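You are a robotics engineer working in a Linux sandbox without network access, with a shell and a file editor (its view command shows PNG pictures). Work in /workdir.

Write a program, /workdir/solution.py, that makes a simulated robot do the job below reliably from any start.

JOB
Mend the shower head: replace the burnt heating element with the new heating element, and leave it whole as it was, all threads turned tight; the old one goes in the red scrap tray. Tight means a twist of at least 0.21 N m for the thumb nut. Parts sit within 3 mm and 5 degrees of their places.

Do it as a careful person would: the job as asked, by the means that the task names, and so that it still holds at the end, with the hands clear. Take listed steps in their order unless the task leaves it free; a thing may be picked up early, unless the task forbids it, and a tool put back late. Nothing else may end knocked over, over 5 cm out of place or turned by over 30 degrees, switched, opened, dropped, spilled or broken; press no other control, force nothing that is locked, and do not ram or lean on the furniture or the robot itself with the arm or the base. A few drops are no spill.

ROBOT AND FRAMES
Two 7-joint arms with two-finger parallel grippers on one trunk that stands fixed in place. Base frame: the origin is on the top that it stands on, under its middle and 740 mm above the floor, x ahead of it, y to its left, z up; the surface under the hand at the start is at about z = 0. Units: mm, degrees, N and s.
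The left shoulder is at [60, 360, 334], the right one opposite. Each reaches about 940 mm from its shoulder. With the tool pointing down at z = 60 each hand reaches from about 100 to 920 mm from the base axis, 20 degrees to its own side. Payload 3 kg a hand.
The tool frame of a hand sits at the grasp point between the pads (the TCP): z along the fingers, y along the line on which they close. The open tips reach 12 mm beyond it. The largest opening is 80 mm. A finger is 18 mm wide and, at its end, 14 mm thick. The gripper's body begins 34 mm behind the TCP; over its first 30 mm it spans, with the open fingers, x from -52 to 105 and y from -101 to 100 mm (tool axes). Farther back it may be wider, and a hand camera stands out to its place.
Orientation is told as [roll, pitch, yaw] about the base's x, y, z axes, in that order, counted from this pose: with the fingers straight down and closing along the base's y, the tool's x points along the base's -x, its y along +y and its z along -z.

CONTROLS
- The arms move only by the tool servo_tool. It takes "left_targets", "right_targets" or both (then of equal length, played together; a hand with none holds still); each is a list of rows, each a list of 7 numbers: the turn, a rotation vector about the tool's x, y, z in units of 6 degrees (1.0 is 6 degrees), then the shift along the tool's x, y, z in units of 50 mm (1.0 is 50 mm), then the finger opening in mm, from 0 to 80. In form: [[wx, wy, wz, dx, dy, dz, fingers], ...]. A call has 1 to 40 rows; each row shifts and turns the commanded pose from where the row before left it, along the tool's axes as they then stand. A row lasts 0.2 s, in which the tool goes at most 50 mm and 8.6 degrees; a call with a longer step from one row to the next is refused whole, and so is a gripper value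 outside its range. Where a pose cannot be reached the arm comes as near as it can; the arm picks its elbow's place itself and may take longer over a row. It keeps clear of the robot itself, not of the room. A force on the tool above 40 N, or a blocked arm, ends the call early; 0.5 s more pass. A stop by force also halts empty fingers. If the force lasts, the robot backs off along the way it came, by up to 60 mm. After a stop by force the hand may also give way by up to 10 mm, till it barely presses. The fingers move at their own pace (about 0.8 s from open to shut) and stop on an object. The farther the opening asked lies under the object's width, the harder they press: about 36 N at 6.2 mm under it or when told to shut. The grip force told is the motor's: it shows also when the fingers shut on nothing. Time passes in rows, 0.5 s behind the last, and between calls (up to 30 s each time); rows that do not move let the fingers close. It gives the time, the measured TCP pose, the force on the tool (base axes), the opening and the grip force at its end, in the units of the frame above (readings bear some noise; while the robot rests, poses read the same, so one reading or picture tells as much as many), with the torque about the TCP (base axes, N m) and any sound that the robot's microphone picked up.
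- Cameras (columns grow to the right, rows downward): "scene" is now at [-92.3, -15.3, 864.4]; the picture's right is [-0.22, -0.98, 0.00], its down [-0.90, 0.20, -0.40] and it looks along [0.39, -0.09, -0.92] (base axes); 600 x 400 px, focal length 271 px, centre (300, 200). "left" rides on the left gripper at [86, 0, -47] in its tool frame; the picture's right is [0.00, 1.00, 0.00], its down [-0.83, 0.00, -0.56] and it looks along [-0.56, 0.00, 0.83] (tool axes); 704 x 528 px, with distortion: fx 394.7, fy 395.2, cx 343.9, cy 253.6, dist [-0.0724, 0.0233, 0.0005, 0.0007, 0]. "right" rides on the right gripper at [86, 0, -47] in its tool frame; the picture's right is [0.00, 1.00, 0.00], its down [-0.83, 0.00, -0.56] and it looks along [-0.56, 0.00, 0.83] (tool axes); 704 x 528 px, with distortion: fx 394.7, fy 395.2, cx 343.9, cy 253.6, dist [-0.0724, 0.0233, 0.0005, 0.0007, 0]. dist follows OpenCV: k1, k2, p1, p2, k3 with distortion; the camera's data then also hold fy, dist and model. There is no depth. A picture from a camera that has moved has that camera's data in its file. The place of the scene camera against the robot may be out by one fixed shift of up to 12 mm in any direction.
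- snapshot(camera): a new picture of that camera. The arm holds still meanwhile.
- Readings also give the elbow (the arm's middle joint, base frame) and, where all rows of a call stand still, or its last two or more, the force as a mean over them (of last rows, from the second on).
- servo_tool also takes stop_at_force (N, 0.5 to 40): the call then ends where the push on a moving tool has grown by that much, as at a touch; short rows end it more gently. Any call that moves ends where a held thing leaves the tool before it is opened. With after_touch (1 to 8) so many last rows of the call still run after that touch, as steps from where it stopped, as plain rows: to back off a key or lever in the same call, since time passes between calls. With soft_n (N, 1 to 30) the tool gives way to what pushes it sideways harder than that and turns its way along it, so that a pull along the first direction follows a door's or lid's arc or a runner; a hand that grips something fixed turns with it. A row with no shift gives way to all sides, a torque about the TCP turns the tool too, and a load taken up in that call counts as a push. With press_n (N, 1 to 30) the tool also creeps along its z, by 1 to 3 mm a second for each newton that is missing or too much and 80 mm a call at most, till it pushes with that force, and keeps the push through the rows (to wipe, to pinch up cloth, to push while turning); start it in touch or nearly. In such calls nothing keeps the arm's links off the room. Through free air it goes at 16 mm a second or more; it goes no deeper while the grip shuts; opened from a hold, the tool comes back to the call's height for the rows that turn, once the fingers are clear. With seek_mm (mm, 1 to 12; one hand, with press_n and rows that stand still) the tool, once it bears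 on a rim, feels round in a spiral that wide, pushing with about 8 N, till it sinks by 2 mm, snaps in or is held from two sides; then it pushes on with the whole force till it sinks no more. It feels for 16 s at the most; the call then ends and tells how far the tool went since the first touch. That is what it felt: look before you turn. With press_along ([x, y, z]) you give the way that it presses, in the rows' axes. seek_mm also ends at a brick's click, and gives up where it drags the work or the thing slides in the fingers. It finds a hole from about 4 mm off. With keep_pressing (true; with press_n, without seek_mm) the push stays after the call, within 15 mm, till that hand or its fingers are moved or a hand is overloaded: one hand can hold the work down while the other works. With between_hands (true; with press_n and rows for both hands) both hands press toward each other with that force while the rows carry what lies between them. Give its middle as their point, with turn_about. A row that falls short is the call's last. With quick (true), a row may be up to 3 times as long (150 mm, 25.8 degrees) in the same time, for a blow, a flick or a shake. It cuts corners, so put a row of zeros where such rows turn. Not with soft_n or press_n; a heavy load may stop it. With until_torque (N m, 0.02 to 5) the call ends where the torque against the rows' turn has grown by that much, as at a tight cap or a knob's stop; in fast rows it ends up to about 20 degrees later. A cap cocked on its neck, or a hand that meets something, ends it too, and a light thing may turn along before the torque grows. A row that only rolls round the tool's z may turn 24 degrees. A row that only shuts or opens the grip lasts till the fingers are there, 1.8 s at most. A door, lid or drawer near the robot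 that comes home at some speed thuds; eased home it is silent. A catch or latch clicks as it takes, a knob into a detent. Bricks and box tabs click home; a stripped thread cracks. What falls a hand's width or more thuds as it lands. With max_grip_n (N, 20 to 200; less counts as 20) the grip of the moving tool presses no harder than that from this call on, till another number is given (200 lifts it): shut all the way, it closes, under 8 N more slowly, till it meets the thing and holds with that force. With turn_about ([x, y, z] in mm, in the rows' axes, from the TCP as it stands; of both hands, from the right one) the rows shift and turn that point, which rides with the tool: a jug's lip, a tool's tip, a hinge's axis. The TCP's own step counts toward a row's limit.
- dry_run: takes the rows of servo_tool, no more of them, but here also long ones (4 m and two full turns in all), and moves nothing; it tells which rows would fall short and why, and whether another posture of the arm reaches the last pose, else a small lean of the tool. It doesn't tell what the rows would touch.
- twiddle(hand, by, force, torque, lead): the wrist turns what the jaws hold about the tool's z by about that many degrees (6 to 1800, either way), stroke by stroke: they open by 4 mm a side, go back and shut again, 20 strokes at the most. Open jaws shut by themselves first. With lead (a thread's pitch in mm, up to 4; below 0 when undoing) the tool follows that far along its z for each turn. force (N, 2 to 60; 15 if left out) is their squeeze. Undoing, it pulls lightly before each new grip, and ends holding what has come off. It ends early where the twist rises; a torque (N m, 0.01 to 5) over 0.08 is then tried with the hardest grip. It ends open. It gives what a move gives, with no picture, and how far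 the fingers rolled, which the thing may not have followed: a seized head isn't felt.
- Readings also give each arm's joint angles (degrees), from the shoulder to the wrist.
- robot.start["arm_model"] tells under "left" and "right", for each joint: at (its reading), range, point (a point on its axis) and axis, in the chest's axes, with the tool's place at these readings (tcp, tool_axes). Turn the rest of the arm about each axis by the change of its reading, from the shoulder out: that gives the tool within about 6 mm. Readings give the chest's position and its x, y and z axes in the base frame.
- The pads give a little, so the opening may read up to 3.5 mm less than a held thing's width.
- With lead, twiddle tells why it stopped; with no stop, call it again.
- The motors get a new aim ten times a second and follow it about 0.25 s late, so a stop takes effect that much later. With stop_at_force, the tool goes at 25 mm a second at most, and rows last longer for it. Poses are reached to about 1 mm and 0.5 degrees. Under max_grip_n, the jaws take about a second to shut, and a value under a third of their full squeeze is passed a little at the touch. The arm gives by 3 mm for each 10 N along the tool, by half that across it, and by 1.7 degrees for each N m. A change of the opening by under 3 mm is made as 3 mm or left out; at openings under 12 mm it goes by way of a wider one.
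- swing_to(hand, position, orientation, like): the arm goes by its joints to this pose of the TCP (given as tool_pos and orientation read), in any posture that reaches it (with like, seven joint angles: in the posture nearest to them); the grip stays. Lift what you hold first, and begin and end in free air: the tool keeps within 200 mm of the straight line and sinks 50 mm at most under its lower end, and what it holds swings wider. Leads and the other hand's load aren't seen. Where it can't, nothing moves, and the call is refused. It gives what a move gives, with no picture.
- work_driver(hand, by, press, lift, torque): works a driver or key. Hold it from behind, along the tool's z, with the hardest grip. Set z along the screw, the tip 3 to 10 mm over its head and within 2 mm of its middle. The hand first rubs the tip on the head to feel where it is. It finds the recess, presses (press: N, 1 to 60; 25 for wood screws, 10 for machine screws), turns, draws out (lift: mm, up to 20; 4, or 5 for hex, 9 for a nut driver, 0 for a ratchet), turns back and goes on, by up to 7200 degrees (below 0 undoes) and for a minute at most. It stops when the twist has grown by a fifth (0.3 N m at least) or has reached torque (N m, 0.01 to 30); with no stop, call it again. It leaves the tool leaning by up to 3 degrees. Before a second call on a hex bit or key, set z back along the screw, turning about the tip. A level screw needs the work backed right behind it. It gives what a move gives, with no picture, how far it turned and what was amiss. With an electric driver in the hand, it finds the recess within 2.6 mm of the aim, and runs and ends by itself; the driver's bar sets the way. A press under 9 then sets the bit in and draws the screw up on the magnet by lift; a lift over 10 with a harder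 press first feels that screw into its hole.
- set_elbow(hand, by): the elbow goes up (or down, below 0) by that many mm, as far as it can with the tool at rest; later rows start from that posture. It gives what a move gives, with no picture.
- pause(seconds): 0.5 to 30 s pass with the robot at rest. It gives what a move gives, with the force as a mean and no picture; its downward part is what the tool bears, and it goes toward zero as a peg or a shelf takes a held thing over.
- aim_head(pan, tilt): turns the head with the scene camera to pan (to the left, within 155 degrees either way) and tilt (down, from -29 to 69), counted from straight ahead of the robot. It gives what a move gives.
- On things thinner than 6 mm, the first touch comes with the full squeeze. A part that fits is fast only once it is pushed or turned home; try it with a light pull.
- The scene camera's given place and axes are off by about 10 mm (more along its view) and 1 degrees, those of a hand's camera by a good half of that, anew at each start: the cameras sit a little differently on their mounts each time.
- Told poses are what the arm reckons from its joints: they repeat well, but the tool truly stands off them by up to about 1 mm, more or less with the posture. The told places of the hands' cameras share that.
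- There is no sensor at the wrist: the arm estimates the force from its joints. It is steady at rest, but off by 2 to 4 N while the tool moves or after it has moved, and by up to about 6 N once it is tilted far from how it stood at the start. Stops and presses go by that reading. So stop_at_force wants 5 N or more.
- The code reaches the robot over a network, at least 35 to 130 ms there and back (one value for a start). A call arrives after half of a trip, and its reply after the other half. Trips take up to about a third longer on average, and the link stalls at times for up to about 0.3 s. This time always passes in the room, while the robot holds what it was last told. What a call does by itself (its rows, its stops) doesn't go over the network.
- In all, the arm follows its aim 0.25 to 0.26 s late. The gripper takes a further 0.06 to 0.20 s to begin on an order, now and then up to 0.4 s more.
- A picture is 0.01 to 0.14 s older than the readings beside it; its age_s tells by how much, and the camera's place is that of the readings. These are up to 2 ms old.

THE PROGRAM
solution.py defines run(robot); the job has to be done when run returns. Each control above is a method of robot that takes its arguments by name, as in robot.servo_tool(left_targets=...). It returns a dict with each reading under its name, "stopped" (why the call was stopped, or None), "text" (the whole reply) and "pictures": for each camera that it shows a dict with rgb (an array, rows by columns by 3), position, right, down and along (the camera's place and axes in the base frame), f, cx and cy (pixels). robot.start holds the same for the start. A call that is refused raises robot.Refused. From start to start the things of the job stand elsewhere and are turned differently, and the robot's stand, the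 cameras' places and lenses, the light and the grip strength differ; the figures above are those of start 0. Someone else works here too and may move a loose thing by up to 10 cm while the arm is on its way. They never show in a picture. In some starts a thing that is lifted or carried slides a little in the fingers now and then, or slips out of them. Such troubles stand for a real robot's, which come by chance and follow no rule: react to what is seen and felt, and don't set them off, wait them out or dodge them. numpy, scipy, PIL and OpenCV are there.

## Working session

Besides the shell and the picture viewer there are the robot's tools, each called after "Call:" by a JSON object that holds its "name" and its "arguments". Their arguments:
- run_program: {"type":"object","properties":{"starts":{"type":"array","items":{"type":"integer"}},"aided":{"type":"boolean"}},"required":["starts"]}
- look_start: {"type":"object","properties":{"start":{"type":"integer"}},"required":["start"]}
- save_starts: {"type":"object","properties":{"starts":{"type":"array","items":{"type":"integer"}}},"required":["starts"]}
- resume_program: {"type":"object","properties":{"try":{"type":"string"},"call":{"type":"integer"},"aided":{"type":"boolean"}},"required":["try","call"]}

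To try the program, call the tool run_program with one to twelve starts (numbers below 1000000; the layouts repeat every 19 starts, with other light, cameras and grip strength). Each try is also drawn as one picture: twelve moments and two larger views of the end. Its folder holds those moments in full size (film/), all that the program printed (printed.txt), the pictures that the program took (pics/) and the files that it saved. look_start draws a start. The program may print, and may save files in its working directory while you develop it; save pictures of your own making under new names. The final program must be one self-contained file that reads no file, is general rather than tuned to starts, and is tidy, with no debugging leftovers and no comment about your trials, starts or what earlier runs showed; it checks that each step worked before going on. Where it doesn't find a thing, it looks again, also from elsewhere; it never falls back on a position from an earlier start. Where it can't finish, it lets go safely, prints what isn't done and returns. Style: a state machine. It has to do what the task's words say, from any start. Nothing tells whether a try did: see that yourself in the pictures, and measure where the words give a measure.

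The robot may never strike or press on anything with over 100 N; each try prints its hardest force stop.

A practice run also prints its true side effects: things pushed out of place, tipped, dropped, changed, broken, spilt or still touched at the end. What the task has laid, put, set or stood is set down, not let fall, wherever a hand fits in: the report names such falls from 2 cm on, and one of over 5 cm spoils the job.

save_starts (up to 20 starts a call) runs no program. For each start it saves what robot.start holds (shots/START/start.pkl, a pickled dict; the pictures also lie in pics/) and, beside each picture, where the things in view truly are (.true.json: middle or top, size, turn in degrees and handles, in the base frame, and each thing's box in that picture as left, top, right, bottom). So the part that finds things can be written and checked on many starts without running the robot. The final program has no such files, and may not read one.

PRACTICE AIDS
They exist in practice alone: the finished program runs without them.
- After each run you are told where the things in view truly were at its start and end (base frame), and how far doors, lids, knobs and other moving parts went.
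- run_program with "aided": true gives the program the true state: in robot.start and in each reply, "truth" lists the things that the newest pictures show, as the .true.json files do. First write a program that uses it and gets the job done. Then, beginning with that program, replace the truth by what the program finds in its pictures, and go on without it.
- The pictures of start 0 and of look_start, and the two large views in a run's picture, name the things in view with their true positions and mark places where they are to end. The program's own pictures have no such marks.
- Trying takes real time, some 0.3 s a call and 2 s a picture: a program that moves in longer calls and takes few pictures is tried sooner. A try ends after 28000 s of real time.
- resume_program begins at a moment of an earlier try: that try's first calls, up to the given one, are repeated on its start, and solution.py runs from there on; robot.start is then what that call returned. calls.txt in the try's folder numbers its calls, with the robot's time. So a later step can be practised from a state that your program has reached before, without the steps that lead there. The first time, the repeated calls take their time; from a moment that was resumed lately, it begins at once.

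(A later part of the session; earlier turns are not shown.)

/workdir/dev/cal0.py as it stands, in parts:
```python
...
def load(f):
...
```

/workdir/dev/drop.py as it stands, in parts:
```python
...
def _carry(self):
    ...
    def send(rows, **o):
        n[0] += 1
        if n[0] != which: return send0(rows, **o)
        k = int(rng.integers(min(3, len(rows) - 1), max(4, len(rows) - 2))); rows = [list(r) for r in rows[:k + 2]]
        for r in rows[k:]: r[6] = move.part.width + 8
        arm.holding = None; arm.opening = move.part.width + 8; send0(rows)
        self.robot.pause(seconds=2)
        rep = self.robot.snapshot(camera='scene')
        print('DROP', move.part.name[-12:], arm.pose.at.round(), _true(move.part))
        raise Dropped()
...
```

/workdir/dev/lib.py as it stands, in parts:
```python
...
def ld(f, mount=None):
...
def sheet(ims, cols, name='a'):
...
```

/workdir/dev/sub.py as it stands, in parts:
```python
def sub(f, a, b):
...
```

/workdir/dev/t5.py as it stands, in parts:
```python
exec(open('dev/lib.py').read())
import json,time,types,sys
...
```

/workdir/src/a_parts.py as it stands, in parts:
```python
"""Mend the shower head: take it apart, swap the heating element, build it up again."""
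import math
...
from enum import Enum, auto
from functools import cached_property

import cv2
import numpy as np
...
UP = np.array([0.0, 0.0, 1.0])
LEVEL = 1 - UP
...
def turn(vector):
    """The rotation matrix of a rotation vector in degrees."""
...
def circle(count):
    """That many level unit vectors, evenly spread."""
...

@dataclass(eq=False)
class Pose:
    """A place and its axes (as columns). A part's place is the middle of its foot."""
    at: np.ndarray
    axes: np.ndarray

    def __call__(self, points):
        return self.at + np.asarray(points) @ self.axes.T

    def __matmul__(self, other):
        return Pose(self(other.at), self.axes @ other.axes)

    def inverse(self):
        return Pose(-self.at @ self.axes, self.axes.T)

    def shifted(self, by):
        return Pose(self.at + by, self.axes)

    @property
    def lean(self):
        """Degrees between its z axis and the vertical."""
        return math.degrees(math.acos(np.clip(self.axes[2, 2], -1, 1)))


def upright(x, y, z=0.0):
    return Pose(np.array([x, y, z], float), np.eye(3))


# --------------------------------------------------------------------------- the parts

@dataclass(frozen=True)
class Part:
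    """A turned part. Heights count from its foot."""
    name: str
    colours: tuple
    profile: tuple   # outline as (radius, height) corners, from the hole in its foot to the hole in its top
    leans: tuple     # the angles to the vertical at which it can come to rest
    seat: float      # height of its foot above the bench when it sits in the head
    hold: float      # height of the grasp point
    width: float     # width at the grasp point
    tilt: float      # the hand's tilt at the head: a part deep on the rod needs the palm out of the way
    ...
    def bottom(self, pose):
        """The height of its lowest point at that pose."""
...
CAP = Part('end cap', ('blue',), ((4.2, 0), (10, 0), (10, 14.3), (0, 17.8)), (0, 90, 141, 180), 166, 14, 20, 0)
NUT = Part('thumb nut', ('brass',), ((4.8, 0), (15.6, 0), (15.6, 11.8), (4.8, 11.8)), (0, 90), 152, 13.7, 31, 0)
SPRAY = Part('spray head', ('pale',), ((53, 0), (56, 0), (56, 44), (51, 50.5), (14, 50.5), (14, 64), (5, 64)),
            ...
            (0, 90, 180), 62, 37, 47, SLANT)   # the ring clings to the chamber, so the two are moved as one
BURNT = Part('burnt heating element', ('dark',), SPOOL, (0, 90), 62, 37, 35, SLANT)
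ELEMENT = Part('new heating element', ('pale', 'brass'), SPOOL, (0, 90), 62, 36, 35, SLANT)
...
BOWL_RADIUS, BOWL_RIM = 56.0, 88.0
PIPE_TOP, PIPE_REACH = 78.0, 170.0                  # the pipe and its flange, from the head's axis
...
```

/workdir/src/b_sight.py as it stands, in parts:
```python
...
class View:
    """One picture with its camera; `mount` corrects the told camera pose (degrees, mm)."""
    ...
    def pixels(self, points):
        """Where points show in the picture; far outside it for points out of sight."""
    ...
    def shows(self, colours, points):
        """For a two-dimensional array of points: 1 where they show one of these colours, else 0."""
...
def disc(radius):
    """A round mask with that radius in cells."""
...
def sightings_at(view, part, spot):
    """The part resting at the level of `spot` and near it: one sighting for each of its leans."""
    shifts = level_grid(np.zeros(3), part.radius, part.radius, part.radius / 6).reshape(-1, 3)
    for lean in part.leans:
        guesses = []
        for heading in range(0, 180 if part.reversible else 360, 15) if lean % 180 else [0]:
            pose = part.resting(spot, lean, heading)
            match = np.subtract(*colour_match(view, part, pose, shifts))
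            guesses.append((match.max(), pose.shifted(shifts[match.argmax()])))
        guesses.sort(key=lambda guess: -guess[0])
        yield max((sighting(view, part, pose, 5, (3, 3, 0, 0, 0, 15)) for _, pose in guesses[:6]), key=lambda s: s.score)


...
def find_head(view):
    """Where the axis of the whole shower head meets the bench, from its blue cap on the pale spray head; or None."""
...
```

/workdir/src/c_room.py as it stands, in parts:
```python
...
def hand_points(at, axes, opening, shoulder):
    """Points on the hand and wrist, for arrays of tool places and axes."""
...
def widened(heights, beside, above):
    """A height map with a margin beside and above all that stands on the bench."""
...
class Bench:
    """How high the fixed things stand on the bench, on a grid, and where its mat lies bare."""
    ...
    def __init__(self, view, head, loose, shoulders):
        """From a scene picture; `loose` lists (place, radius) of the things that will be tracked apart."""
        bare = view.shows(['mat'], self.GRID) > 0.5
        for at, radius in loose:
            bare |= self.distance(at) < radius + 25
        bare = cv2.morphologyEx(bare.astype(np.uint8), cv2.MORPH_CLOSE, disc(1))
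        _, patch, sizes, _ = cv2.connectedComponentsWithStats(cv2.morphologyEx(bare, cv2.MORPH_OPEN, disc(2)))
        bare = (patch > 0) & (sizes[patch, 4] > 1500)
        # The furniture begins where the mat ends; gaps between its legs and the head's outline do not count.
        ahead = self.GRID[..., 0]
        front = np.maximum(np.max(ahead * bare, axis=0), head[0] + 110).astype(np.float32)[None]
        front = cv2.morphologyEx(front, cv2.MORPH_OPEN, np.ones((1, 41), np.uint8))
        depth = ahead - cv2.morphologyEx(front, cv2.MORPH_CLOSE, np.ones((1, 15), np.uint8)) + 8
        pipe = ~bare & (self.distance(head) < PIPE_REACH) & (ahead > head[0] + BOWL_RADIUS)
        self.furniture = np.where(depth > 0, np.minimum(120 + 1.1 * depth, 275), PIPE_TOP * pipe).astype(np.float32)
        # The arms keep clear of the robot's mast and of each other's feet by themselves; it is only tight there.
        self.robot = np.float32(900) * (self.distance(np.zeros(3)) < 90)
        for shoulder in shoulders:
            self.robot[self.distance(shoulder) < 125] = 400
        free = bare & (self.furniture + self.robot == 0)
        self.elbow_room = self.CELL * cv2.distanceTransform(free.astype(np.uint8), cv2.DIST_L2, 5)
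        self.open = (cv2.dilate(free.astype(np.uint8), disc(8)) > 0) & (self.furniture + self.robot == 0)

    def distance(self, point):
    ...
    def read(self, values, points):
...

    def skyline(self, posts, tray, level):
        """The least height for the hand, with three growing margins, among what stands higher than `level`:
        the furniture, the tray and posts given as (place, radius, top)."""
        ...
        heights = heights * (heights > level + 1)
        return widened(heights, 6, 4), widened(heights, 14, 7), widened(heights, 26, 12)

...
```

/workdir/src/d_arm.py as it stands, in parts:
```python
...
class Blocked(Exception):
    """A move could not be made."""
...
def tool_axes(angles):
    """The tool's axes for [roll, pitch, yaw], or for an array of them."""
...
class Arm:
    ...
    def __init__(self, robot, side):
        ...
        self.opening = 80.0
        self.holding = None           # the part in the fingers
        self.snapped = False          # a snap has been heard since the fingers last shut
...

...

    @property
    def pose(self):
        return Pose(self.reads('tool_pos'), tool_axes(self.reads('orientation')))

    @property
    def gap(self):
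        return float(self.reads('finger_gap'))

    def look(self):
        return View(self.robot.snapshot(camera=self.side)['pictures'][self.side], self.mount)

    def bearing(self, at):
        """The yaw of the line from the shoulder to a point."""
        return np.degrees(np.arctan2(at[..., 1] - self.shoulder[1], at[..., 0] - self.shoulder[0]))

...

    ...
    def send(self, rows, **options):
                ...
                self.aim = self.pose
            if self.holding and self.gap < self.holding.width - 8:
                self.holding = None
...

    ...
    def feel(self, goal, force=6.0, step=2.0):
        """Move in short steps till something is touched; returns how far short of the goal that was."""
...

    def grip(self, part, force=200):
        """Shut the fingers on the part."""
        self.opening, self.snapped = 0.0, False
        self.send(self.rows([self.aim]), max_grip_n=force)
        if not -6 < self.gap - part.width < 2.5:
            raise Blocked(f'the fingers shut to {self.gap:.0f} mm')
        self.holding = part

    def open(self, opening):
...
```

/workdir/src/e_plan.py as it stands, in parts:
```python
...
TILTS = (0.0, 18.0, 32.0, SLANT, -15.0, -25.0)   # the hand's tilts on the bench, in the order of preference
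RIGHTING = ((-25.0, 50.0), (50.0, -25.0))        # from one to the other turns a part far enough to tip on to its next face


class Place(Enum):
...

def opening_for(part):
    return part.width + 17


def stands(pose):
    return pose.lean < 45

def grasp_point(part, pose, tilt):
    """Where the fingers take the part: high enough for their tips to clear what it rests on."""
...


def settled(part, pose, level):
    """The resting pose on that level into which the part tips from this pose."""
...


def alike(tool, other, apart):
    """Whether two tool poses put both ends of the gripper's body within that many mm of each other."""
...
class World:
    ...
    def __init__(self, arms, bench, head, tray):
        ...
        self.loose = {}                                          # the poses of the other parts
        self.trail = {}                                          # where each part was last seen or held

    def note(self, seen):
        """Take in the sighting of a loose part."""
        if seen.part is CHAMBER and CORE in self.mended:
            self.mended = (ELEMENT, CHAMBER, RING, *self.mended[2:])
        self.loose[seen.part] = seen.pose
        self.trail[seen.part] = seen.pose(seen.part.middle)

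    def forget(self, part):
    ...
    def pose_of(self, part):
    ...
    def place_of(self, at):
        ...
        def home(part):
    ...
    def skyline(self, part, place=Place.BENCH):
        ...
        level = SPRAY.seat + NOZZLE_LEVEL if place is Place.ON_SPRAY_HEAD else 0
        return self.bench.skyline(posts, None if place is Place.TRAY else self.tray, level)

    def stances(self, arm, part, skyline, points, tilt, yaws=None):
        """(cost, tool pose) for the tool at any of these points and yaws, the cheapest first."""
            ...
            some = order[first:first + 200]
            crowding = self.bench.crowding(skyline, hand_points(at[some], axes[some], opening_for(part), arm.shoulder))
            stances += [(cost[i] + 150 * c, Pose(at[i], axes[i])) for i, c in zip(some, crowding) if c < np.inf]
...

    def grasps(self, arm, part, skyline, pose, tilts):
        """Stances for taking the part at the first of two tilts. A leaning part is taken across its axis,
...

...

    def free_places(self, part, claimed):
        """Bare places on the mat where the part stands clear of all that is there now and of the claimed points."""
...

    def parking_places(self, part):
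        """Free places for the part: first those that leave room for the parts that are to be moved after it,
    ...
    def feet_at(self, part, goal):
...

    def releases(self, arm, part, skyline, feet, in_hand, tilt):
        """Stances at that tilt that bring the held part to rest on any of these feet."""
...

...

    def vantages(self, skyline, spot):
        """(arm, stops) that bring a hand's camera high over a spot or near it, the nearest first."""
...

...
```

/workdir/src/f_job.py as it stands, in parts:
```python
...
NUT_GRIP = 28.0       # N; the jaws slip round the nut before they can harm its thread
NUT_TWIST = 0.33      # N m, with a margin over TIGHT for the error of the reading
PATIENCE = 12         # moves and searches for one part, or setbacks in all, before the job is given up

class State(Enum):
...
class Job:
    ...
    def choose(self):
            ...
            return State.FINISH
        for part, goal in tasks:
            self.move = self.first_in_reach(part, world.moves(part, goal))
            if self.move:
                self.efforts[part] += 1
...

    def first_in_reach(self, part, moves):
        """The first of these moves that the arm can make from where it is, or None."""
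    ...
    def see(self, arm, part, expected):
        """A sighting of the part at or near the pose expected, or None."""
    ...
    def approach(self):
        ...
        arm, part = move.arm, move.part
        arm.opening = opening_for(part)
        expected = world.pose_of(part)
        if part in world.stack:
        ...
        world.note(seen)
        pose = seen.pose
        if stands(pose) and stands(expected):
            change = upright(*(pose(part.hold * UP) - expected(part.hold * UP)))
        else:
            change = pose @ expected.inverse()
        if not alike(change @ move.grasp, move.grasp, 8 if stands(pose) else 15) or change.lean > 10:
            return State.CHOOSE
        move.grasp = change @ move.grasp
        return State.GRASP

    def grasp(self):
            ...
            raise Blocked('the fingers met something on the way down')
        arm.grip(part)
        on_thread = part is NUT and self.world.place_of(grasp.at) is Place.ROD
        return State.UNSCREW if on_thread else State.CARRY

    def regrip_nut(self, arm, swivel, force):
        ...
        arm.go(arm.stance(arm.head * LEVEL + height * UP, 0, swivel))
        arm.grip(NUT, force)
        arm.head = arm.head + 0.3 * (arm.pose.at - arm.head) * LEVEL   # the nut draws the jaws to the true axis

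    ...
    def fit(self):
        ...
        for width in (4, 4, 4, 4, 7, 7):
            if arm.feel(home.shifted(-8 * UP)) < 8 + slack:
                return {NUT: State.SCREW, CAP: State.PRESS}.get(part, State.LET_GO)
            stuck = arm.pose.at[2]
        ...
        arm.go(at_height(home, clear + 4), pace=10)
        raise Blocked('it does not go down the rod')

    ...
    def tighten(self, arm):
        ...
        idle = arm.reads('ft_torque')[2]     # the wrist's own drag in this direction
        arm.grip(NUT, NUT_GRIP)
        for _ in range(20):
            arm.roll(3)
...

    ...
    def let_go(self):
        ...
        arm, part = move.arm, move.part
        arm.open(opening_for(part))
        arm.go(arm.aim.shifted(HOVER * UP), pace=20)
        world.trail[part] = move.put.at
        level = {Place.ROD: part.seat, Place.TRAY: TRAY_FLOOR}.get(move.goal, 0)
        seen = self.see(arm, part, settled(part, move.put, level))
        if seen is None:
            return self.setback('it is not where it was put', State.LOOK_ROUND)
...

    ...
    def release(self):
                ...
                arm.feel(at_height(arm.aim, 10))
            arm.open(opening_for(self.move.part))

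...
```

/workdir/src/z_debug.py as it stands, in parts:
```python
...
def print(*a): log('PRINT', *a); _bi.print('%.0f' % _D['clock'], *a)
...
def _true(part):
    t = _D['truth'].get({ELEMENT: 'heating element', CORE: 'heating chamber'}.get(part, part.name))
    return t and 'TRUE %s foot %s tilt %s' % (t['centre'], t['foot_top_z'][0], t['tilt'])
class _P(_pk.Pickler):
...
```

```bash
cd /workdir; cat > /tmp/v.py <<'EOF'
exec(open('dev/lib.py').read())
ims=[]
for g in ['runs/048_start13/my*_approach_thumb*','runs/043_start28/my*_approach_thumb*','runs/043_start0/my*_approach_thumb*','runs/048_start9/my*search*']:
    n=0
    for f in sorted(glob.glob(g)):
        v=ld(f); t=v.T.get('thumb nut')
        if not t or 'scene' in f or t['centre'][2]>50 or n>=3: continue
        n+=1
        p=np.array(t['centre'],float); c=v.pixels(p); r=26*v.focal[0]/np.linalg.norm(p-v.camera.at); s=300/(2*r)
        im=cv2.warpAffine(np.ascontiguousarray(v.rgb[:,:,::-1]),np.array([[s,0,150-s*c[0]],[0,s,150-s*c[1]]]),(300,300),flags=cv2.INTER_CUBIC)
        im=cv2.rotate(im,cv2.ROTATE_180); cv2.putText(im,'tilt %s'%t['tilt'],(3,14),0,0.5,(255,255,0)); ims.append(im)
print(t); sheet(ims[:8],4)
EOF
python /tmp/v.py
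```

```text
{'name': 'thumb nut', 'centre': [414.0, -53.0, 15.0], 'size': [32.0, 32.0, 12.0], 'yaw': -165.0, 'tilt': 90, 'foot_top_z': [-6.0, 36.0]}
```

View /workdir/view/a.png

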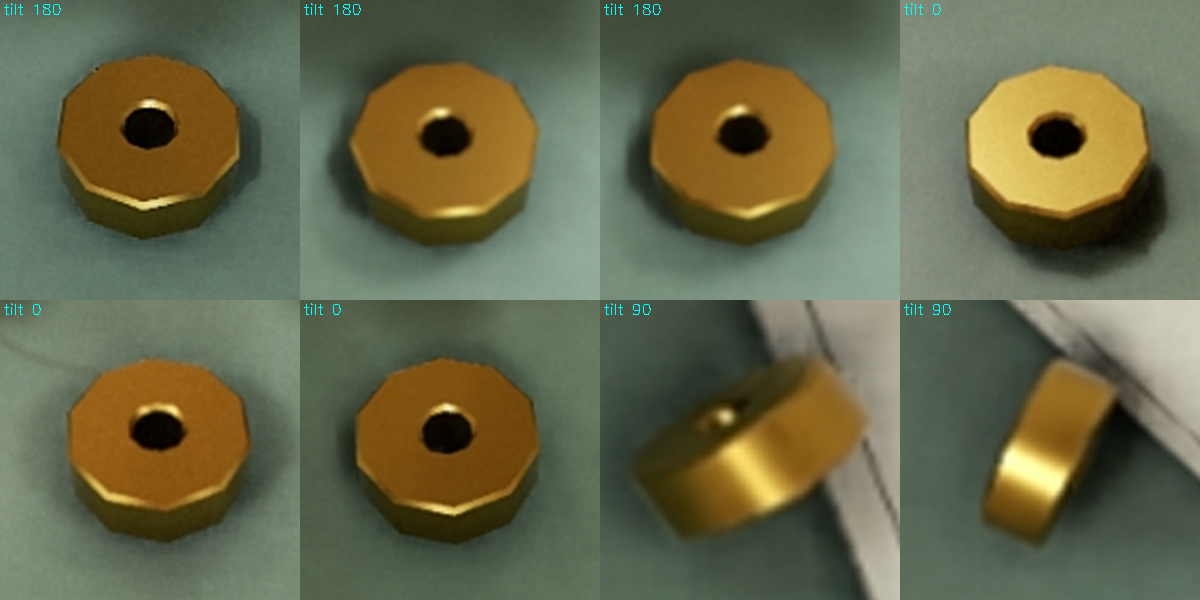

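```bash
cd /workdir; cat > /tmp/v.py <<'EOF'
exec(open('dev/lib.py').read())
ims=[]
def crop(f,name,R=36):
    v=ld(f); t=v.T.get(name)
    if not t or 'scene' in f: return
    p=np.array(t['centre'],float); c=v.pixels(p); r=R*v.focal[0]/np.linalg.norm(p-v.camera.at); s=300/(2*r)
    im=cv2.warpAffine(np.ascontiguousarray(v.rgb[:,:,::-1]),np.array([[s,0,150-s*c[0]],[0,s,150-s*c[1]]]),(300,300),flags=cv2.INTER_CUBIC)
    im=cv2.rotate(im,cv2.ROTATE_180); cv2.putText(im,'%s tilt %s'%(name[:8],t['tilt']),(3,14),0,0.5,(255,255,0)); ims.append(im)
for f in sorted(glob.glob('runs/043_start[12]*/my*_approach_new*'))[:3]: crop(f,'heating element')
for f in sorted(glob.glob('runs/043_start[12]*/my*_let_go_burnt*'))[:1]: crop(f,'burnt heating element')
n=0
for f in sorted(glob.glob('runs/0[3-4]*/my*.pkl')):
    if 'scene' in f or not any(k in f for k in ('030_','031_','032_','033_','034_','035_')): continue
    d=pickle.load(open(f,'rb'))
    for t in d.get('truth') or []:
        if 'element' in t['name'] and t.get('tilt',0)>30 and n<4: crop(f,t['name']); n+=1; print(f,t)
sheet(ims[:8],4)
EOF
python /tmp/v.py
```

```text
(no output)
```

View /workdir/view/a.png

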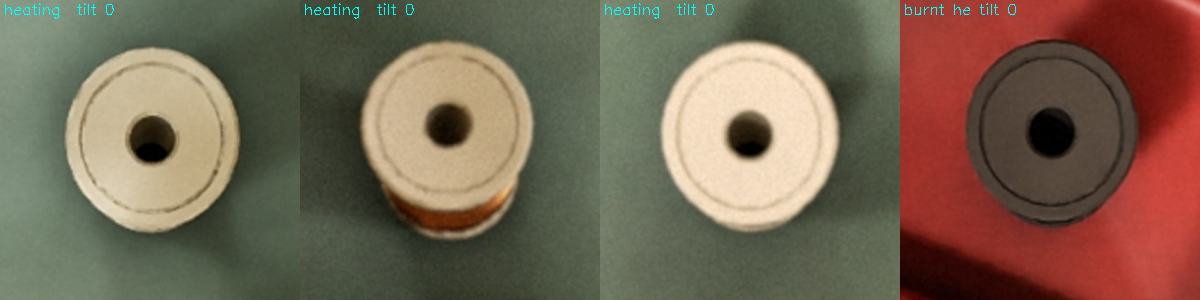

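```bash
cd /workdir; cat > /tmp/v.py <<'EOF'
exec(open('dev/lib.py').read())
import json,types
for k in (0,1,2,3,7,9,11,15):
    st=pickle.load(open('shots/%d/start.pkl'%k,'rb')); v=View(st['pictures']['scene'])
    tr={t['name']:t for t in json.load(open('shots/%d/pics/000_scene.true.json'%k))['things']}
    H=np.array(tr['spray head']['centre'])*[1,1,0]; v.camera=v.camera.shifted(H-find_head(v))
    L=tr['shower leaflet']; b=Bench(v,H,[],[np.array([60,360,334]),np.array([60,-360,334])])
    c=np.array(L['centre']); xs=np.arange(300,700,4.)
    pts=np.column_stack([xs,0*xs+c[1]+100,0*xs]); h=b.read(b.furniture,pts)
    ys=np.arange(-700,700,40.); edge=[xs[np.argmax(b.read(b.furniture,np.column_stack([xs,0*xs+y,0*xs]))>100)] for y in ys]
    pale=''.join(str(int(9*v.shows(['pale'],np.column_stack([e+np.arange(16,70,4.),np.zeros(14)+y,np.zeros(14)])[None]).mean())) for e,y in zip(edge,ys))
    print(k,L['centre'],L['size'],L.get('yaw'),L.get('tilt'),L.get('foot_top_z'),'edge',xs[np.argmax(h>100)],pale)
v=ld('runs/048_start9/my*right_search*'); 
fs=sorted(glob.glob('runs/048_start9/my*t_search*')); print(fs)
ims=[cv2.resize(cv2.rotate(ld(f).rgb[:,:,::-1].copy(),cv2.ROTATE_180),(528,396)) for f in fs[:4]]
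sheet(ims,2)
EOF
python /tmp/v.py
```

```text
0 [619.0, 53.0, 133.0] [420.0, 193.0, 265.0] -91.0 0 [0.0, 265.0] edge 516.0 00000000000000999999965990000000000
1 [610.0, 81.0, 133.0] [420.0, 193.0, 265.0] -100.0 0 [0.0, 265.0] edge 520.0 00000000000000099999996699000000000
2 [501.0, 31.0, 133.0] [420.0, 193.0, 265.0] -88.0 0 [0.0, 265.0] edge 392.0 00000000000009997999969990000000000
3 [517.0, 11.0, 133.0] [420.0, 193.0, 265.0] -84.0 0 [0.0, 265.0] edge 404.0 00000000000079969999869800000000000
7 [543.0, 102.0, 133.0] [420.0, 193.0, 265.0] -97.0 0 [0.0, 265.0] edge 448.0 00000000000000089876899799700000000
9 [529.0, 11.0, 133.0] [420.0, 193.0, 265.0] -92.0 0 [0.0, 265.0] edge 428.0 60000000000039999999669900000000000
11 [501.0, 130.0, 133.0] [420.0, 193.0, 265.0] -97.0 0 [0.0, 265.0] edge 416.0 90000000000000009999999759940000000
15 [549.0, -91.0, 133.0] [420.0, 193.0, 265.0] -93.0 0 [0.0, 265.0] edge 452.0 00000000039999999969970000000000000
['runs/048_start9/my014_right_search_.pkl', 'runs/048_start9/my021_right_search_.pkl', 'runs/048_start9/my022_right_search_.pkl', 'runs/048_start9/my026_right_search_.pkl', 'runs/048_start9/my030_right_search_.pkl']
```

View /workdir/view/a.png

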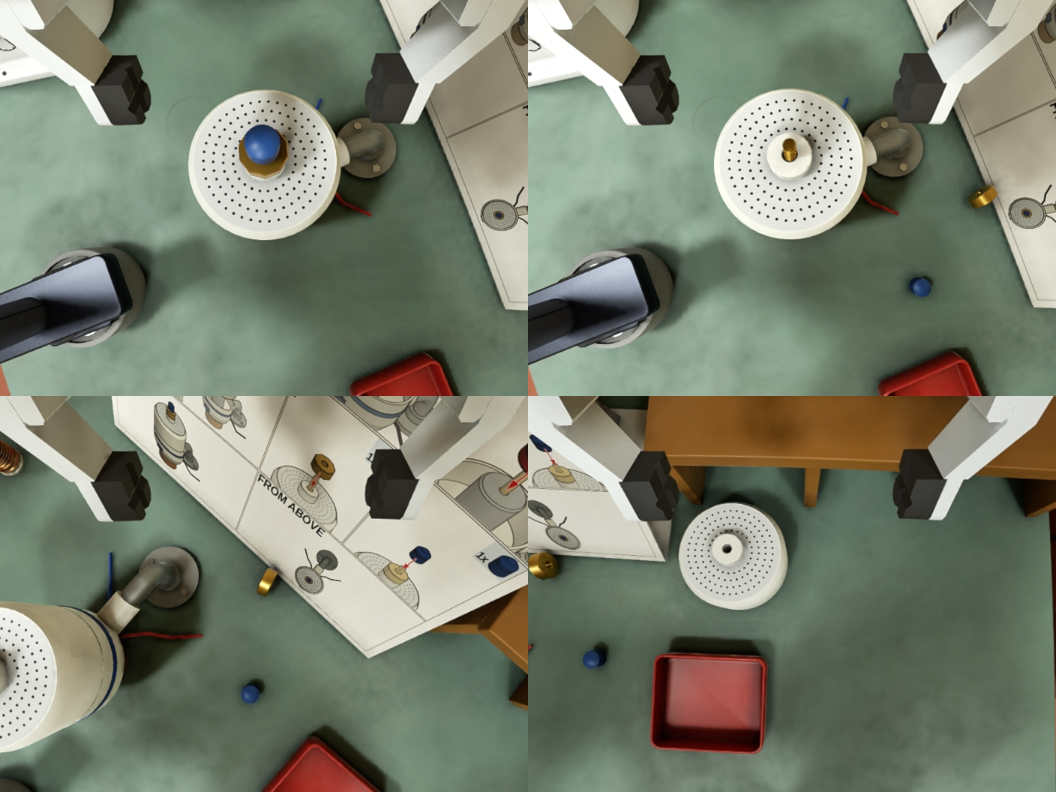

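```bash
cd /workdir; cat > /tmp/e.py <<'EOF'
import sys; sys.path.insert(0,'/workdir/dev')
from sub import sub
# ---- parts
sub('src/a_parts.py', '''    @property
    def reversible(self):
        return 180 not in self.leans
''', '''    @property
    def reversible(self):
        """Whether it fits either way up."""
        return 180 not in self.leans

    @property
    def symmetric(self):
        """Whether it looks the same either way up."""
        return {(radius, self.height - height) for radius, height in self.profile} == set(self.profile)

    def overturned(self, pose):
        return pose @ Pose(self.height * UP, turn([180, 0, 0]))
''')
sub('src/a_parts.py', "(4.8, 11.8)), (0, 90), 152, 13.7, 31, 0)", "(4.8, 11.8)), (0, 90, 180),\n           152, 13.7, 31, 0)")
sub('src/b_sight.py', '''    for lean in part.leans:
        guesses = []
        for heading in range(0, 180 if part.reversible else 360, 15) if lean % 180 else [0]:
''', '''    for lean in (0, 90) if part.symmetric else part.leans:
        guesses = []
        for heading in range(0, 180 if part.symmetric else 360, 15) if lean % 180 else [0]:
''')
# ---- room
sub('src/c_room.py', '''        depth = ahead - cv2.morphologyEx(front, cv2.MORPH_CLOSE, np.ones((1, 15), np.uint8)) + 8
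        pipe = ~bare & (self.distance(head) < PIPE_REACH) & (ahead > head[0] + BOWL_RADIUS)
        self.furniture = np.where(depth > 0, np.minimum(120 + 1.1 * depth, 275), PIPE_TOP * pipe).astype(np.float32)
''', '''        depth = ahead - cv2.morphologyEx(front, cv2.MORPH_CLOSE, np.ones((1, 15), np.uint8)) + 8
        # The shelves rise at once; the pale leaflet leans back.
        pale = np.sum(view.shows(['pale'], self.GRID) * (np.abs(depth - 40) < 20), axis=0, keepdims=True) > 4
        leaflet = cv2.erode(cv2.morphologyEx(pale.astype(np.uint8), cv2.MORPH_CLOSE, disc(2)), disc(15))
        rise = np.minimum(np.where(leaflet, 1.45 * depth, 120 + 1.1 * depth), 275)
        pipe = ~bare & (self.distance(head) < PIPE_REACH) & (ahead > head[0] + BOWL_RADIUS)
        self.furniture = np.where(depth > 0, rise, PIPE_TOP * pipe).astype(np.float32)
''')
sub('src/c_room.py', "    def skyline(self, posts, tray, level):", "    def skyline(self, posts, tray, level, margin):")
sub('src/c_room.py', "return widened(heights, 6, 4), ", "return widened(heights, margin, 0.7 * margin), ")
# ---- arm
sub('src/d_arm.py', "        self.holding = None           # the part in the fingers", "        self.holding = None           # the width of what is in the fingers")
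sub('src/d_arm.py', "self.gap < self.holding.width - 8:", "self.gap < 0.75 * self.holding:")
sub('src/d_arm.py', '''    def grip(self, part, force=200):
        """Shut the fingers on the part."""''', '''    def grip(self, width, force=200):
        """Shut the fingers on something of that width."""''')
sub('src/d_arm.py', '''self.gap - part.width < 2.5:
            raise Blocked(f'the fingers shut to {self.gap:.0f} mm')
        self.holding = part''', '''self.gap - width < 2.5:
            raise Blocked(f'the fingers shut to {self.gap:.0f} mm')
        self.holding = self.gap''')
# ---- plan
p='src/e_plan.py'
sub(p, '''@dataclass
class Move:
    """One part's way from where it is to a goal. `grasp` and `release` are the tool's poses."""
    part: Part
    goal: Place
    arm: Arm
''', '''@dataclass
class Grip:
    """How the hand holds a part: its tilts at the grasp and at the release, and whether it closes on the part's ends."""
    part: Part
    first: float
    last: float
    endwise: bool = False

    @property
    def width(self):
        return self.part.height if self.endwise else self.part.width

    @property
    def opening(self):
        return self.width + 17

    def point(self, pose):
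        """Where the fingers take the part: high enough for their tips to clear what it rests on."""
        part = self.part
        point = pose(part.hold * UP) if stands(pose) else pose(part.middle) + (part.radius - 8 if self.endwise else 5) * UP
        tips = 12 * math.cos(math.radians(self.first)) + 9 * abs(math.sin(math.radians(self.first)))
        return point + max(0, part.bottom(pose) + tips + 1.5 - point[2]) * UP

    def yaws(self, pose):
        """The yaws for taking a leaning part, such that the change of tilt raises its top; None where any will do."""
        if not 45 < pose.lean < 170:
            return None
        heading = math.degrees(math.atan2(pose.axes[1, 2], pose.axes[0, 2])) + 90 * self.endwise
        if self.part.reversible or self.first == self.last:
            return [heading, heading + 180]
        return [heading + 180 * (self.last > self.first)]


@dataclass
class Move:
    """One part's way from where it is to a goal. `grasp` and `release` are the tool's poses."""
    grip: Grip
    goal: Place
    arm: Arm
''')
sub(p, '''    @property
    def put(self):''', '''    @property
    def part(self):
        return self.grip.part

    @property
    def put(self):''')
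sub(p, '''def opening_for(part):
    return part.width + 17


''', '')
s=open('/workdir/'+p).read(); a=s.index('def grasp_point('); b=s.index('def settled('); s=s[:a]+s[b:]
a=s.index('    def grasps(self'); b=s.index('    def free_places(')
s=s[:a]+'''    def grasps(self, arm, grip, skyline, pose):
        """Stances for taking the part at that pose."""
        return self.stances(arm, grip, skyline, grip.point(pose)[None], grip.first, grip.yaws(pose))

    def claim(self, part, feet, place=Place.BENCH):
        """Points that the part and the hand will take up at the best of these feet."""
        skyline, grip = self.skyline(part, place), Grip(part, part.tilt, part.tilt)
        ways = [(cost, arm, tool) for arm in self.arms
                for cost, tool in self.stances(arm, grip, skyline, feet + part.hold * UP, part.tilt)[:1]]
        if not ways:
            return np.empty((0, 3))
        _, arm, tool = min(ways, key=lambda way: way[0])
        hand = hand_points(tool.at[None], tool.axes[None], grip.opening, arm.shoulder)[0]
        return np.vstack([hand, tool.at * LEVEL, tool.at * LEVEL + (part.radius + 10) * circle(12)])

'''+s[b:]
a=s.index('    def releases(self'); b=s.index('    def vantages(')
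s=s[:a]+'''    def releases(self, arm, grip, skyline, feet, in_hand):
        """Stances that bring the held part to rest on any of these feet."""
        held = Pose(np.zeros(3), tool_axes([0, grip.last, 0])) @ in_hand
        return self.stances(arm, grip, skyline, feet + max(-grip.part.bottom(held), 13) * UP, grip.last)

    def grips(self, part, pose, goal):
        """The grips that bring the part from that pose to its goal, or nearer to standing."""
        if not stands(pose) and goal is not Place.TRAY:
            return [Grip(part, *tilts) for tilts in RIGHTING]
        at_rod = Place.ROD in (self.place_of(pose(part.middle)), goal)
        return [Grip(part, tilt, tilt) for tilt in ([part.tilt] if at_rod else TILTS)]

    def ways(self, part, pose, goal, grips, most):
        """Moves of the part from that pose to a goal with any of these grips, the best first."""
        here, there = self.skyline(part, self.place_of(pose(part.middle))), self.skyline(part, goal)
        for feet in self.feet_at(part, goal):
            for grip in grips:
                moves = []
                for arm in self.arms:
                    grasps = distinct(self.grasps(arm, grip, here, pose), 20, 25)
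                    if grasps:
                        releases = self.releases(arm, grip, there, feet, grasps[0][1].inverse() @ pose)
                        moves += [Move(grip, goal, arm, grasp, release, grasp.inverse() @ pose, first + second)
                                  for second, release in distinct(releases, 45, most) for first, grasp in grasps]
                yield from sorted(moves, key=lambda move: move.cost)

    def moves(self, part, goal):
        """Ways to bring the part to its goal; then ways to a place from which the hand can get on with it."""
        pose = self.pose_of(part)
        if stands(pose):
            pose = upright(*(pose(part.hold * UP) - part.hold * UP))
        elif part.width < 1.9 * part.radius:
            return   # overturned, it is too wide for the fingers
        onward = self.grips(part, pose, goal)
        yield from self.ways(part, pose, goal, onward, 5)
        if self.place_of(pose.at) is not Place.ROD:
            skyline = self.skyline(part)
            grips = [Grip(part, tilt, tilt, endwise) for endwise in {False, abs(pose.lean - 90) < 20} for tilt in TILTS]
            for move in self.ways(part, pose, Place.BENCH, grips, 20):
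                easy = 100 + math.dist(move.put.at[:2], self.head[:2])
                if any(cost < easy for arm in self.arms for grip in onward
                       for cost, _ in self.grasps(arm, grip, skyline, move.put)[:1]):
                    yield move

    def escapes(self, move):
        """Ways to put down the part that is held on this move."""
        skyline = self.skyline(move.part)
        for feet in self.parking_places(move.part):
            for _, release in distinct(self.releases(move.arm, move.grip, skyline, feet, move.in_hand), 45, 10):
                yield replace(move, goal=Place.BENCH, release=release)

'''+s[b:]
open('/workdir/'+p,'w').write(s)
sub(p, "    def stances(self, arm, part, skyline, points, tilt, yaws=None):", "    def stances(self, arm, grip, skyline, points, tilt, yaws=None):")
sub(p, "axes[some], opening_for(part), arm.shoulder))", "axes[some], grip.opening, arm.shoulder))")
sub(p, "else self.tray, level)", "else self.tray, level, self.margin)")
sub(p, '''        self.trail = {}                                          # where each part was last seen or held
''', '''        self.trail = {}                                          # where each part was last seen or held
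        self.nut_top = UP                                        # no picture shows which way up the nut is
        self.margin = MARGINS[0]
''')
sub(p, '''        self.loose[seen.part] = seen.pose
        self.trail[seen.part] = seen.pose(seen.part.middle)
''', '''        overturned = seen.part is NUT and seen.pose.axes[:, 2] @ self.nut_top < -0.3
        self.loose[seen.part] = NUT.overturned(seen.pose) if overturned else seen.pose
        self.trail[seen.part] = seen.pose(seen.part.middle)
''')
sub(p, '''to tip on to its next face
''', '''to tip on to its next face
MARGINS = (6.0, 0.0)                             # mm beside the hand; the second is the last resort
''')
# ---- job
j='src/f_job.py'
sub(j, '''        for part, goal in tasks:
            self.move = self.first_in_reach(part, world.moves(part, goal))
''', '''        for world.margin, (part, goal) in product(MARGINS, tasks):
            self.move = self.first_in_reach(part, world.moves(part, goal))
''')
sub('src/a_parts.py', "from functools import cached_property\n", "from functools import cached_property\nfrom itertools import product\n")
sub(j, "        arm.opening = opening_for(part)\n", "        arm.opening = move.grip.opening\n")
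sub(j, '''        pose = seen.pose
        if stands(pose) and stands(expected):
            change = upright(*(pose(part.hold * UP) - expected(part.hold * UP)))
        else:
            change = pose @ expected.inverse()
        if not alike(change @ move.grasp, move.grasp, 8 if stands(pose) else 15) or change.lean > 10:
            return State.CHOOSE
        move.grasp = change @ move.grasp
        return State.GRASP
''', '''        if seen.part is not part:
            return State.CHOOSE
        pose = world.loose[part]
        if part.reversible and pose.axes[:, 2] @ expected.axes[:, 2] < 0:
            pose = part.overturned(pose)
        swing = np.degrees(np.cross(expected.axes[:, 2], pose.axes[:, 2])) * UP
        grasp = Pose(move.grip.point(pose), turn(swing) @ move.grasp.axes)
        if not alike(grasp, move.grasp, 8 if stands(pose) else 15) or pose.axes[:, 2] @ expected.axes[:, 2] < 0.97:
            return State.CHOOSE
        move.grasp = grasp
        return State.GRASP
''')
sub(j, "        arm.grip(part)\n", "        arm.grip(self.move.grip.width)\n")
sub(j, "        arm.grip(NUT, force)\n", "        arm.grip(NUT.width, force)\n")
sub(j, "        arm.grip(NUT, NUT_GRIP)\n", "        arm.grip(NUT.width, NUT_GRIP)\n")
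sub(j, '''            if arm.feel(home.shifted(-8 * UP)) < 8 + slack:
''', '''            short = arm.feel(home.shifted(-8 * UP)) - 8
            if part is NUT and short < -4.5:   # only upside down does it slide over the thread
                self.move.in_hand = NUT.overturned(self.move.in_hand)
                break
            if short < slack:
''')
sub(j, "raise Blocked('it does not go down the rod')", "raise Blocked('it does not take its place on the rod')")
sub(j, "        arm.open(opening_for(part))\n", "        arm.open(move.grip.opening)\n")
sub(j, "arm.open(opening_for(self.move.part))", "arm.open(self.move.grip.opening)")
sub(j, '''        seen = self.see(arm, part, settled(part, move.put, level))
''', '''        expected = settled(part, move.put, level)
        if part is NUT:
            world.nut_top = expected.axes[:, 2]
        seen = self.see(arm, part, expected)
''')
sub(j, '''        if seen.part is not part:
            return State.CHOOSE
''', '')
sub(j, "PATIENCE = 12 ", "PATIENCE = 20 ")
sub('dev/drop.py', "r[6] = move.part.width + 8", "r[6] = move.grip.width + 8")
sub('dev/drop.py', "arm.opening = move.part.width + 8", "arm.opening = move.grip.width + 8")
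EOF
python /tmp/e.py; ./build.sh dev/drop.py; python dev/t5.py 0 7 9 11; python -c "
import cv2
im=cv2.imread('view/a.png'); cv2.imwrite('view/b.png', cv2.resize(im,None,fx=0.75,fy=0.75,interpolation=cv2.INTER_AREA))"
```

```text
1655 solution.py
0|Lca 273|Lnu 254|Rhe 209|Lsc 288|Lri 184|Rel 305|Rel 275|Lri 184|Lsc 288|Rhe 209|Lnu 248|Lca 258|5.0
7|Rca 314|Rnu 218|Rhe 537|Rsc 293|Lri 227|Rel 332|Rel 492|Lri 227|Rsc 293|Rhe 537|Rnu 218|Rca 314|4.9
9|Rca 306|Rnu 202|Rhe 592|Lsc 398|Lri 306|Rel 374|Lel 453|Lri 303|Lsc 398|Rhe 592|Rnu 202|Rca 162|5.1
11|Rca 449|Rnu 164|Rhe 663|Rsc 482|Lri 330|Lel 323|Rel 491|Lri 330|Rsc 446|Rhe 663|Rnu 164|Rca 449|5.4
```

View /workdir/view/b.png

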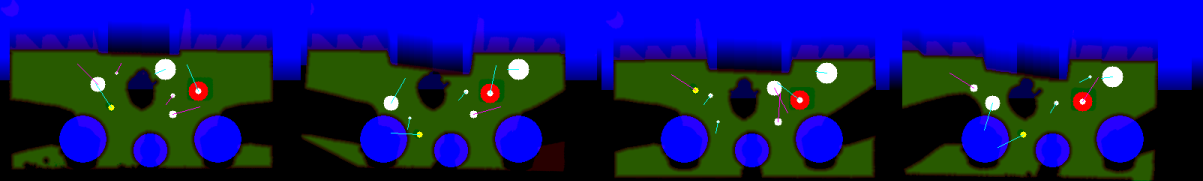

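Call:
{"name": "run_program", "arguments": {"starts": [9,13,1,5], "aided": true}}

```text
start 9: the program ran to its end; ended at 897 s after 480 calls; force stops 2, the hardest at 40 N; side effects: none; picture: runs/049_start9/film.png
truly, at the start (base frame, mm): heating element middle [319.0, 299.0, 21.0], turned 25.0 degrees; spray head middle [220.0, 40.0, 120.0], turned -90.0 degrees; thumb nut middle [220.0, 40.0, 158.0], turned -90.0 degrees; end cap middle [220.0, 40.0, 175.0], turned -90.0 degrees; scrap top [270.0, -260.0, 4.0], turned -90.0 degrees; shower leaflet middle [529.0, 11.0, 133.0], turned -92.0 degrees; washer tin middle [590.0, 500.0, 159.0], turned -90.0 degrees; putty tin middle [590.0, -480.0, 146.0], turned -90.0 degrees
truly, at the end (base frame, mm): filter screen middle [220.0, 40.0, 126.0], turned -53.0 degrees; spray head middle [220.0, 40.0, 120.0], turned -90.0 degrees; thumb nut middle [220.0, 40.0, 158.0], turned -93.0 degrees; end cap middle [220.0, 40.0, 175.0], turned -88.0 degrees; burnt heating element middle [263.0, -256.0, 25.0], turned 17.0 degrees; scrap top [270.0, -260.0, 4.0], turned -90.0 degrees
71 DROP end cap [219.  40. 204.] TRUE [220.0, 40.0, 176.0] foot 167.0 tilt 0
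71 end cap: it slipped out of the fingers
234 DROP thumb nut [220.  40. 204.] TRUE [220.0, 40.0, 165.0] foot 159.0 tilt 0
234 thumb nut: it slipped out of the fingers
291 thumb nut: stopped in row 6 (right hand): the force on the tool passed its limit at 40 N (the readings are from after the stop); the commanded pose is now the measured one
448 DROP ilter screen [ 136. -134.  210.] TRUE [150.0, -111.0, 8.0] foot 0.0 tilt 0
448 filter screen: it slipped out of the fingers
897 The shower head is mended, and the burnt element lies in the scrap tray.

start 13: the program ran to its end; ended at 626 s after 347 calls; force stops 0; side effects: none; picture: runs/049_start13/film.png
truly, at the start (base frame, mm): heating element middle [384.0, 290.0, 21.0], turned -13.0 degrees; spray head middle [270.0, -10.0, 120.0], turned -90.0 degrees; thumb nut middle [270.0, -10.0, 158.0], turned -90.0 degrees; end cap middle [270.0, -10.0, 175.0], turned -90.0 degrees; scrap top [320.0, -310.0, 4.0], turned -90.0 degrees; washer tin middle [640.0, 450.0, 159.0], turned -90.0 degrees; putty tin middle [640.0, -530.0, 146.0], turned -90.0 degrees; shower leaflet middle [560.0, -9.0, 133.0], turned -92.0 degrees; red scrap tray middle [320.0, -310.0, 14.0], turned -90.0 degrees; grease tin middle [640.0, 580.0, 139.0], turned -90.0 degrees
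truly, at the end (base frame, mm): heating element middle [493.0, 309.0, 16.0], turned -78.0 degrees; heating chamber middle [189.0, -160.0, 24.0], turned -90.0 degrees; seal ring middle [190.0, -160.0, 52.0], turned -90.0 degrees; filter screen middle [149.0, 139.0, 8.0], turned -114.0 degrees; spray head middle [250.0, 279.0, 32.0], turned -43.0 degrees; thumb nut middle [270.0, 161.0, 6.0], turned -60.0 degrees; end cap middle [349.0, -182.0, 9.0], turned -162.0 degrees; burnt heating element middle [315.0, -310.0, 25.0], turned -144.0 degrees; scrap top [320.0, -310.0, 4.0], turned -90.0 degrees
70 DROP end cap [270.  -9. 204.] TRUE [270.0, -10.0, 176.0] foot 167.0 tilt 0
70 end cap: it slipped out of the fingers
231 DROP thumb nut [270. -10. 204.] TRUE [270.0, -10.0, 165.0] foot 159.0 tilt 0
231 thumb nut: it slipped out of the fingers
402 DROP ilter screen [270.  -9. 209.] TRUE [270.0, -10.0, 126.0] foot 118.0 tilt 0
402 filter screen: it slipped out of the fingers
571 DROP ting element [384. 291. 204.] TRUE [493.0, 309.0, 16.0] foot -7.0 tilt 90
571 new heating element: it slipped out of the fingers
626 no hand can get at the new heating element
626 Given up: no hand can get at the new heating element.
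626 Not in the head: new heating element, heating chamber with its seal ring, filter screen, spray head, thumb nut, end cap

start 1: the program ran to its end; ended at 1487 s after 1036 calls; force stops 0; side effects: none; picture: runs/049_start1/film.png
truly, at the start (base frame, mm): heating element middle [209.0, 197.0, 21.0], turned 29.0 degrees; spray head middle [270.0, 90.0, 120.0], turned -90.0 degrees; thumb nut middle [270.0, 90.0, 158.0], turned -90.0 degrees; end cap middle [270.0, 90.0, 175.0], turned -90.0 degrees; scrap top [320.0, -210.0, 4.0], turned -90.0 degrees; washer tin middle [640.0, 550.0, 159.0], turned -90.0 degrees; shower leaflet middle [610.0, 81.0, 133.0], turned -100.0 degrees; putty tin middle [640.0, -430.0, 146.0], turned -90.0 degrees
truly, at the end (base frame, mm): heating element middle [270.0, 90.0, 83.0], turned 10.0 degrees; heating chamber middle [244.0, -40.0, 24.0], turned -130.0 degrees; seal ring middle [256.0, -32.0, 52.0], turned -109.0 degrees; filter screen middle [351.0, 261.0, 8.0], turned 3.0 degrees; spray head middle [449.0, -360.0, 32.0], turned -158.0 degrees; thumb nut middle [176.0, 339.0, 6.0], turned 47.0 degrees; end cap middle [390.0, -100.0, 9.0], turned -117.0 degrees; burnt heating element middle [315.0, -210.0, 25.0], turned -97.0 degrees; scrap top [320.0, -210.0, 4.0], turned -90.0 degrees
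202 DROP thumb nut [270.  90. 204.] TRUE [176.0, 339.0, 6.0] foot 0.0 tilt 180
202 thumb nut: it slipped out of the fingers
237 thumb nut: it is not where it was
261 thumb nut: it is not where it was
284 thumb nut: it is not where it was
308 thumb nut: it is not where it was
332 thumb nut: it is not where it was
367 thumb nut: it is not where it was
406 thumb nut: it is not where it was
430 thumb nut: it is not where it was
469 thumb nut: it is not where it was
588 DROP ts seal ring [215. -72. 227.] TRUE [244.0, -40.0, 24.0] foot 0.0 tilt 0
588 heating chamber with its seal ring: it slipped out of the fingers
610 heating chamber with its seal ring: it is not where it was
691 DROP ting element [270.  90. 204.] TRUE [270.0, 89.0, 83.0] foot 62.0 tilt 0
691 burnt heating element: it slipped out of the fingers
807 heating chamber with its seal ring: the fingers met something on the way down
877 heating chamber with its seal ring: it is not where it was
950 heating chamber with its seal ring: the fingers met something on the way down
989 seal ring: it is not where it was
1011 seal ring: it is not where it was
1033 seal ring: it is not where it was
1060 seal ring: it is not where it was
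1085 seal ring: it is not where it was
1108 seal ring: it is not where it was
1133 seal ring: it is not where it was
1175 seal ring: it is not where it was
1197 seal ring: it is not where it was
1221 seal ring: it is not where it was
1245 seal ring: it is not where it was
1286 seal ring: it is not where it was
1312 seal ring: it is not where it was
1338 seal ring: it is not where it was
1364 seal ring: it is not where it was
1420 seal ring: it is not where it was
1446 seal ring: it is not where it was
1470 seal ring: it is not where it was
1487 the seal ring does not go to its place
1487 Given up: the seal ring does not go to its place.
1487 Not in the head: heating chamber, seal ring, filter screen, spray head, thumb nut, end cap

start 5: the program ran to its end; ended at 505 s after 261 calls; force stops 0; side effects: none; picture: runs/049_start5/film.png
truly, at the start (base frame, mm): heating element middle [302.0, 185.0, 21.0], turned -169.0 degrees; spray head middle [220.0, 40.0, 120.0], turned -90.0 degrees; thumb nut middle [220.0, 40.0, 158.0], turned -90.0 degrees; end cap middle [220.0, 40.0, 175.0], turned -90.0 degrees; scrap top [270.0, -260.0, 4.0], turned -90.0 degrees; putty tin middle [590.0, -480.0, 146.0], turned -90.0 degrees; shower leaflet middle [537.0, 51.0, 133.0], turned -92.0 degrees; washer tin middle [590.0, 500.0, 159.0], turned -90.0 degrees
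truly, at the end (base frame, mm): heating element middle [220.0, 40.0, 83.0], turned 122.0 degrees; heating chamber middle [120.0, -212.0, 24.0], turned -20.0 degrees; seal ring middle [141.0, -304.0, 5.0], turned -139.0 degrees; filter screen middle [249.0, 320.0, 8.0], turned 156.0 degrees; spray head middle [410.0, -419.0, 32.0], turned -167.0 degrees; thumb nut middle [308.0, -120.0, 6.0], turned 80.0 degrees; end cap middle [129.0, 179.0, 9.0], turned -75.0 degrees; burnt heating element middle [263.0, -265.0, 25.0], turned -128.0 degrees; scrap top [270.0, -260.0, 4.0], turned -90.0 degrees
466 DROP ts seal ring [ 188. -141.  221.] TRUE [120.0, -212.0, 24.0] foot -10.0 tilt 90
466 heating chamber with its seal ring: it slipped out of the fingers
495 no hand can get at the heating chamber
495 Given up: no hand can get at the heating chamber.
495 Not in the head: heating chamber, seal ring, filter screen, spray head, thumb nut, end cap
```

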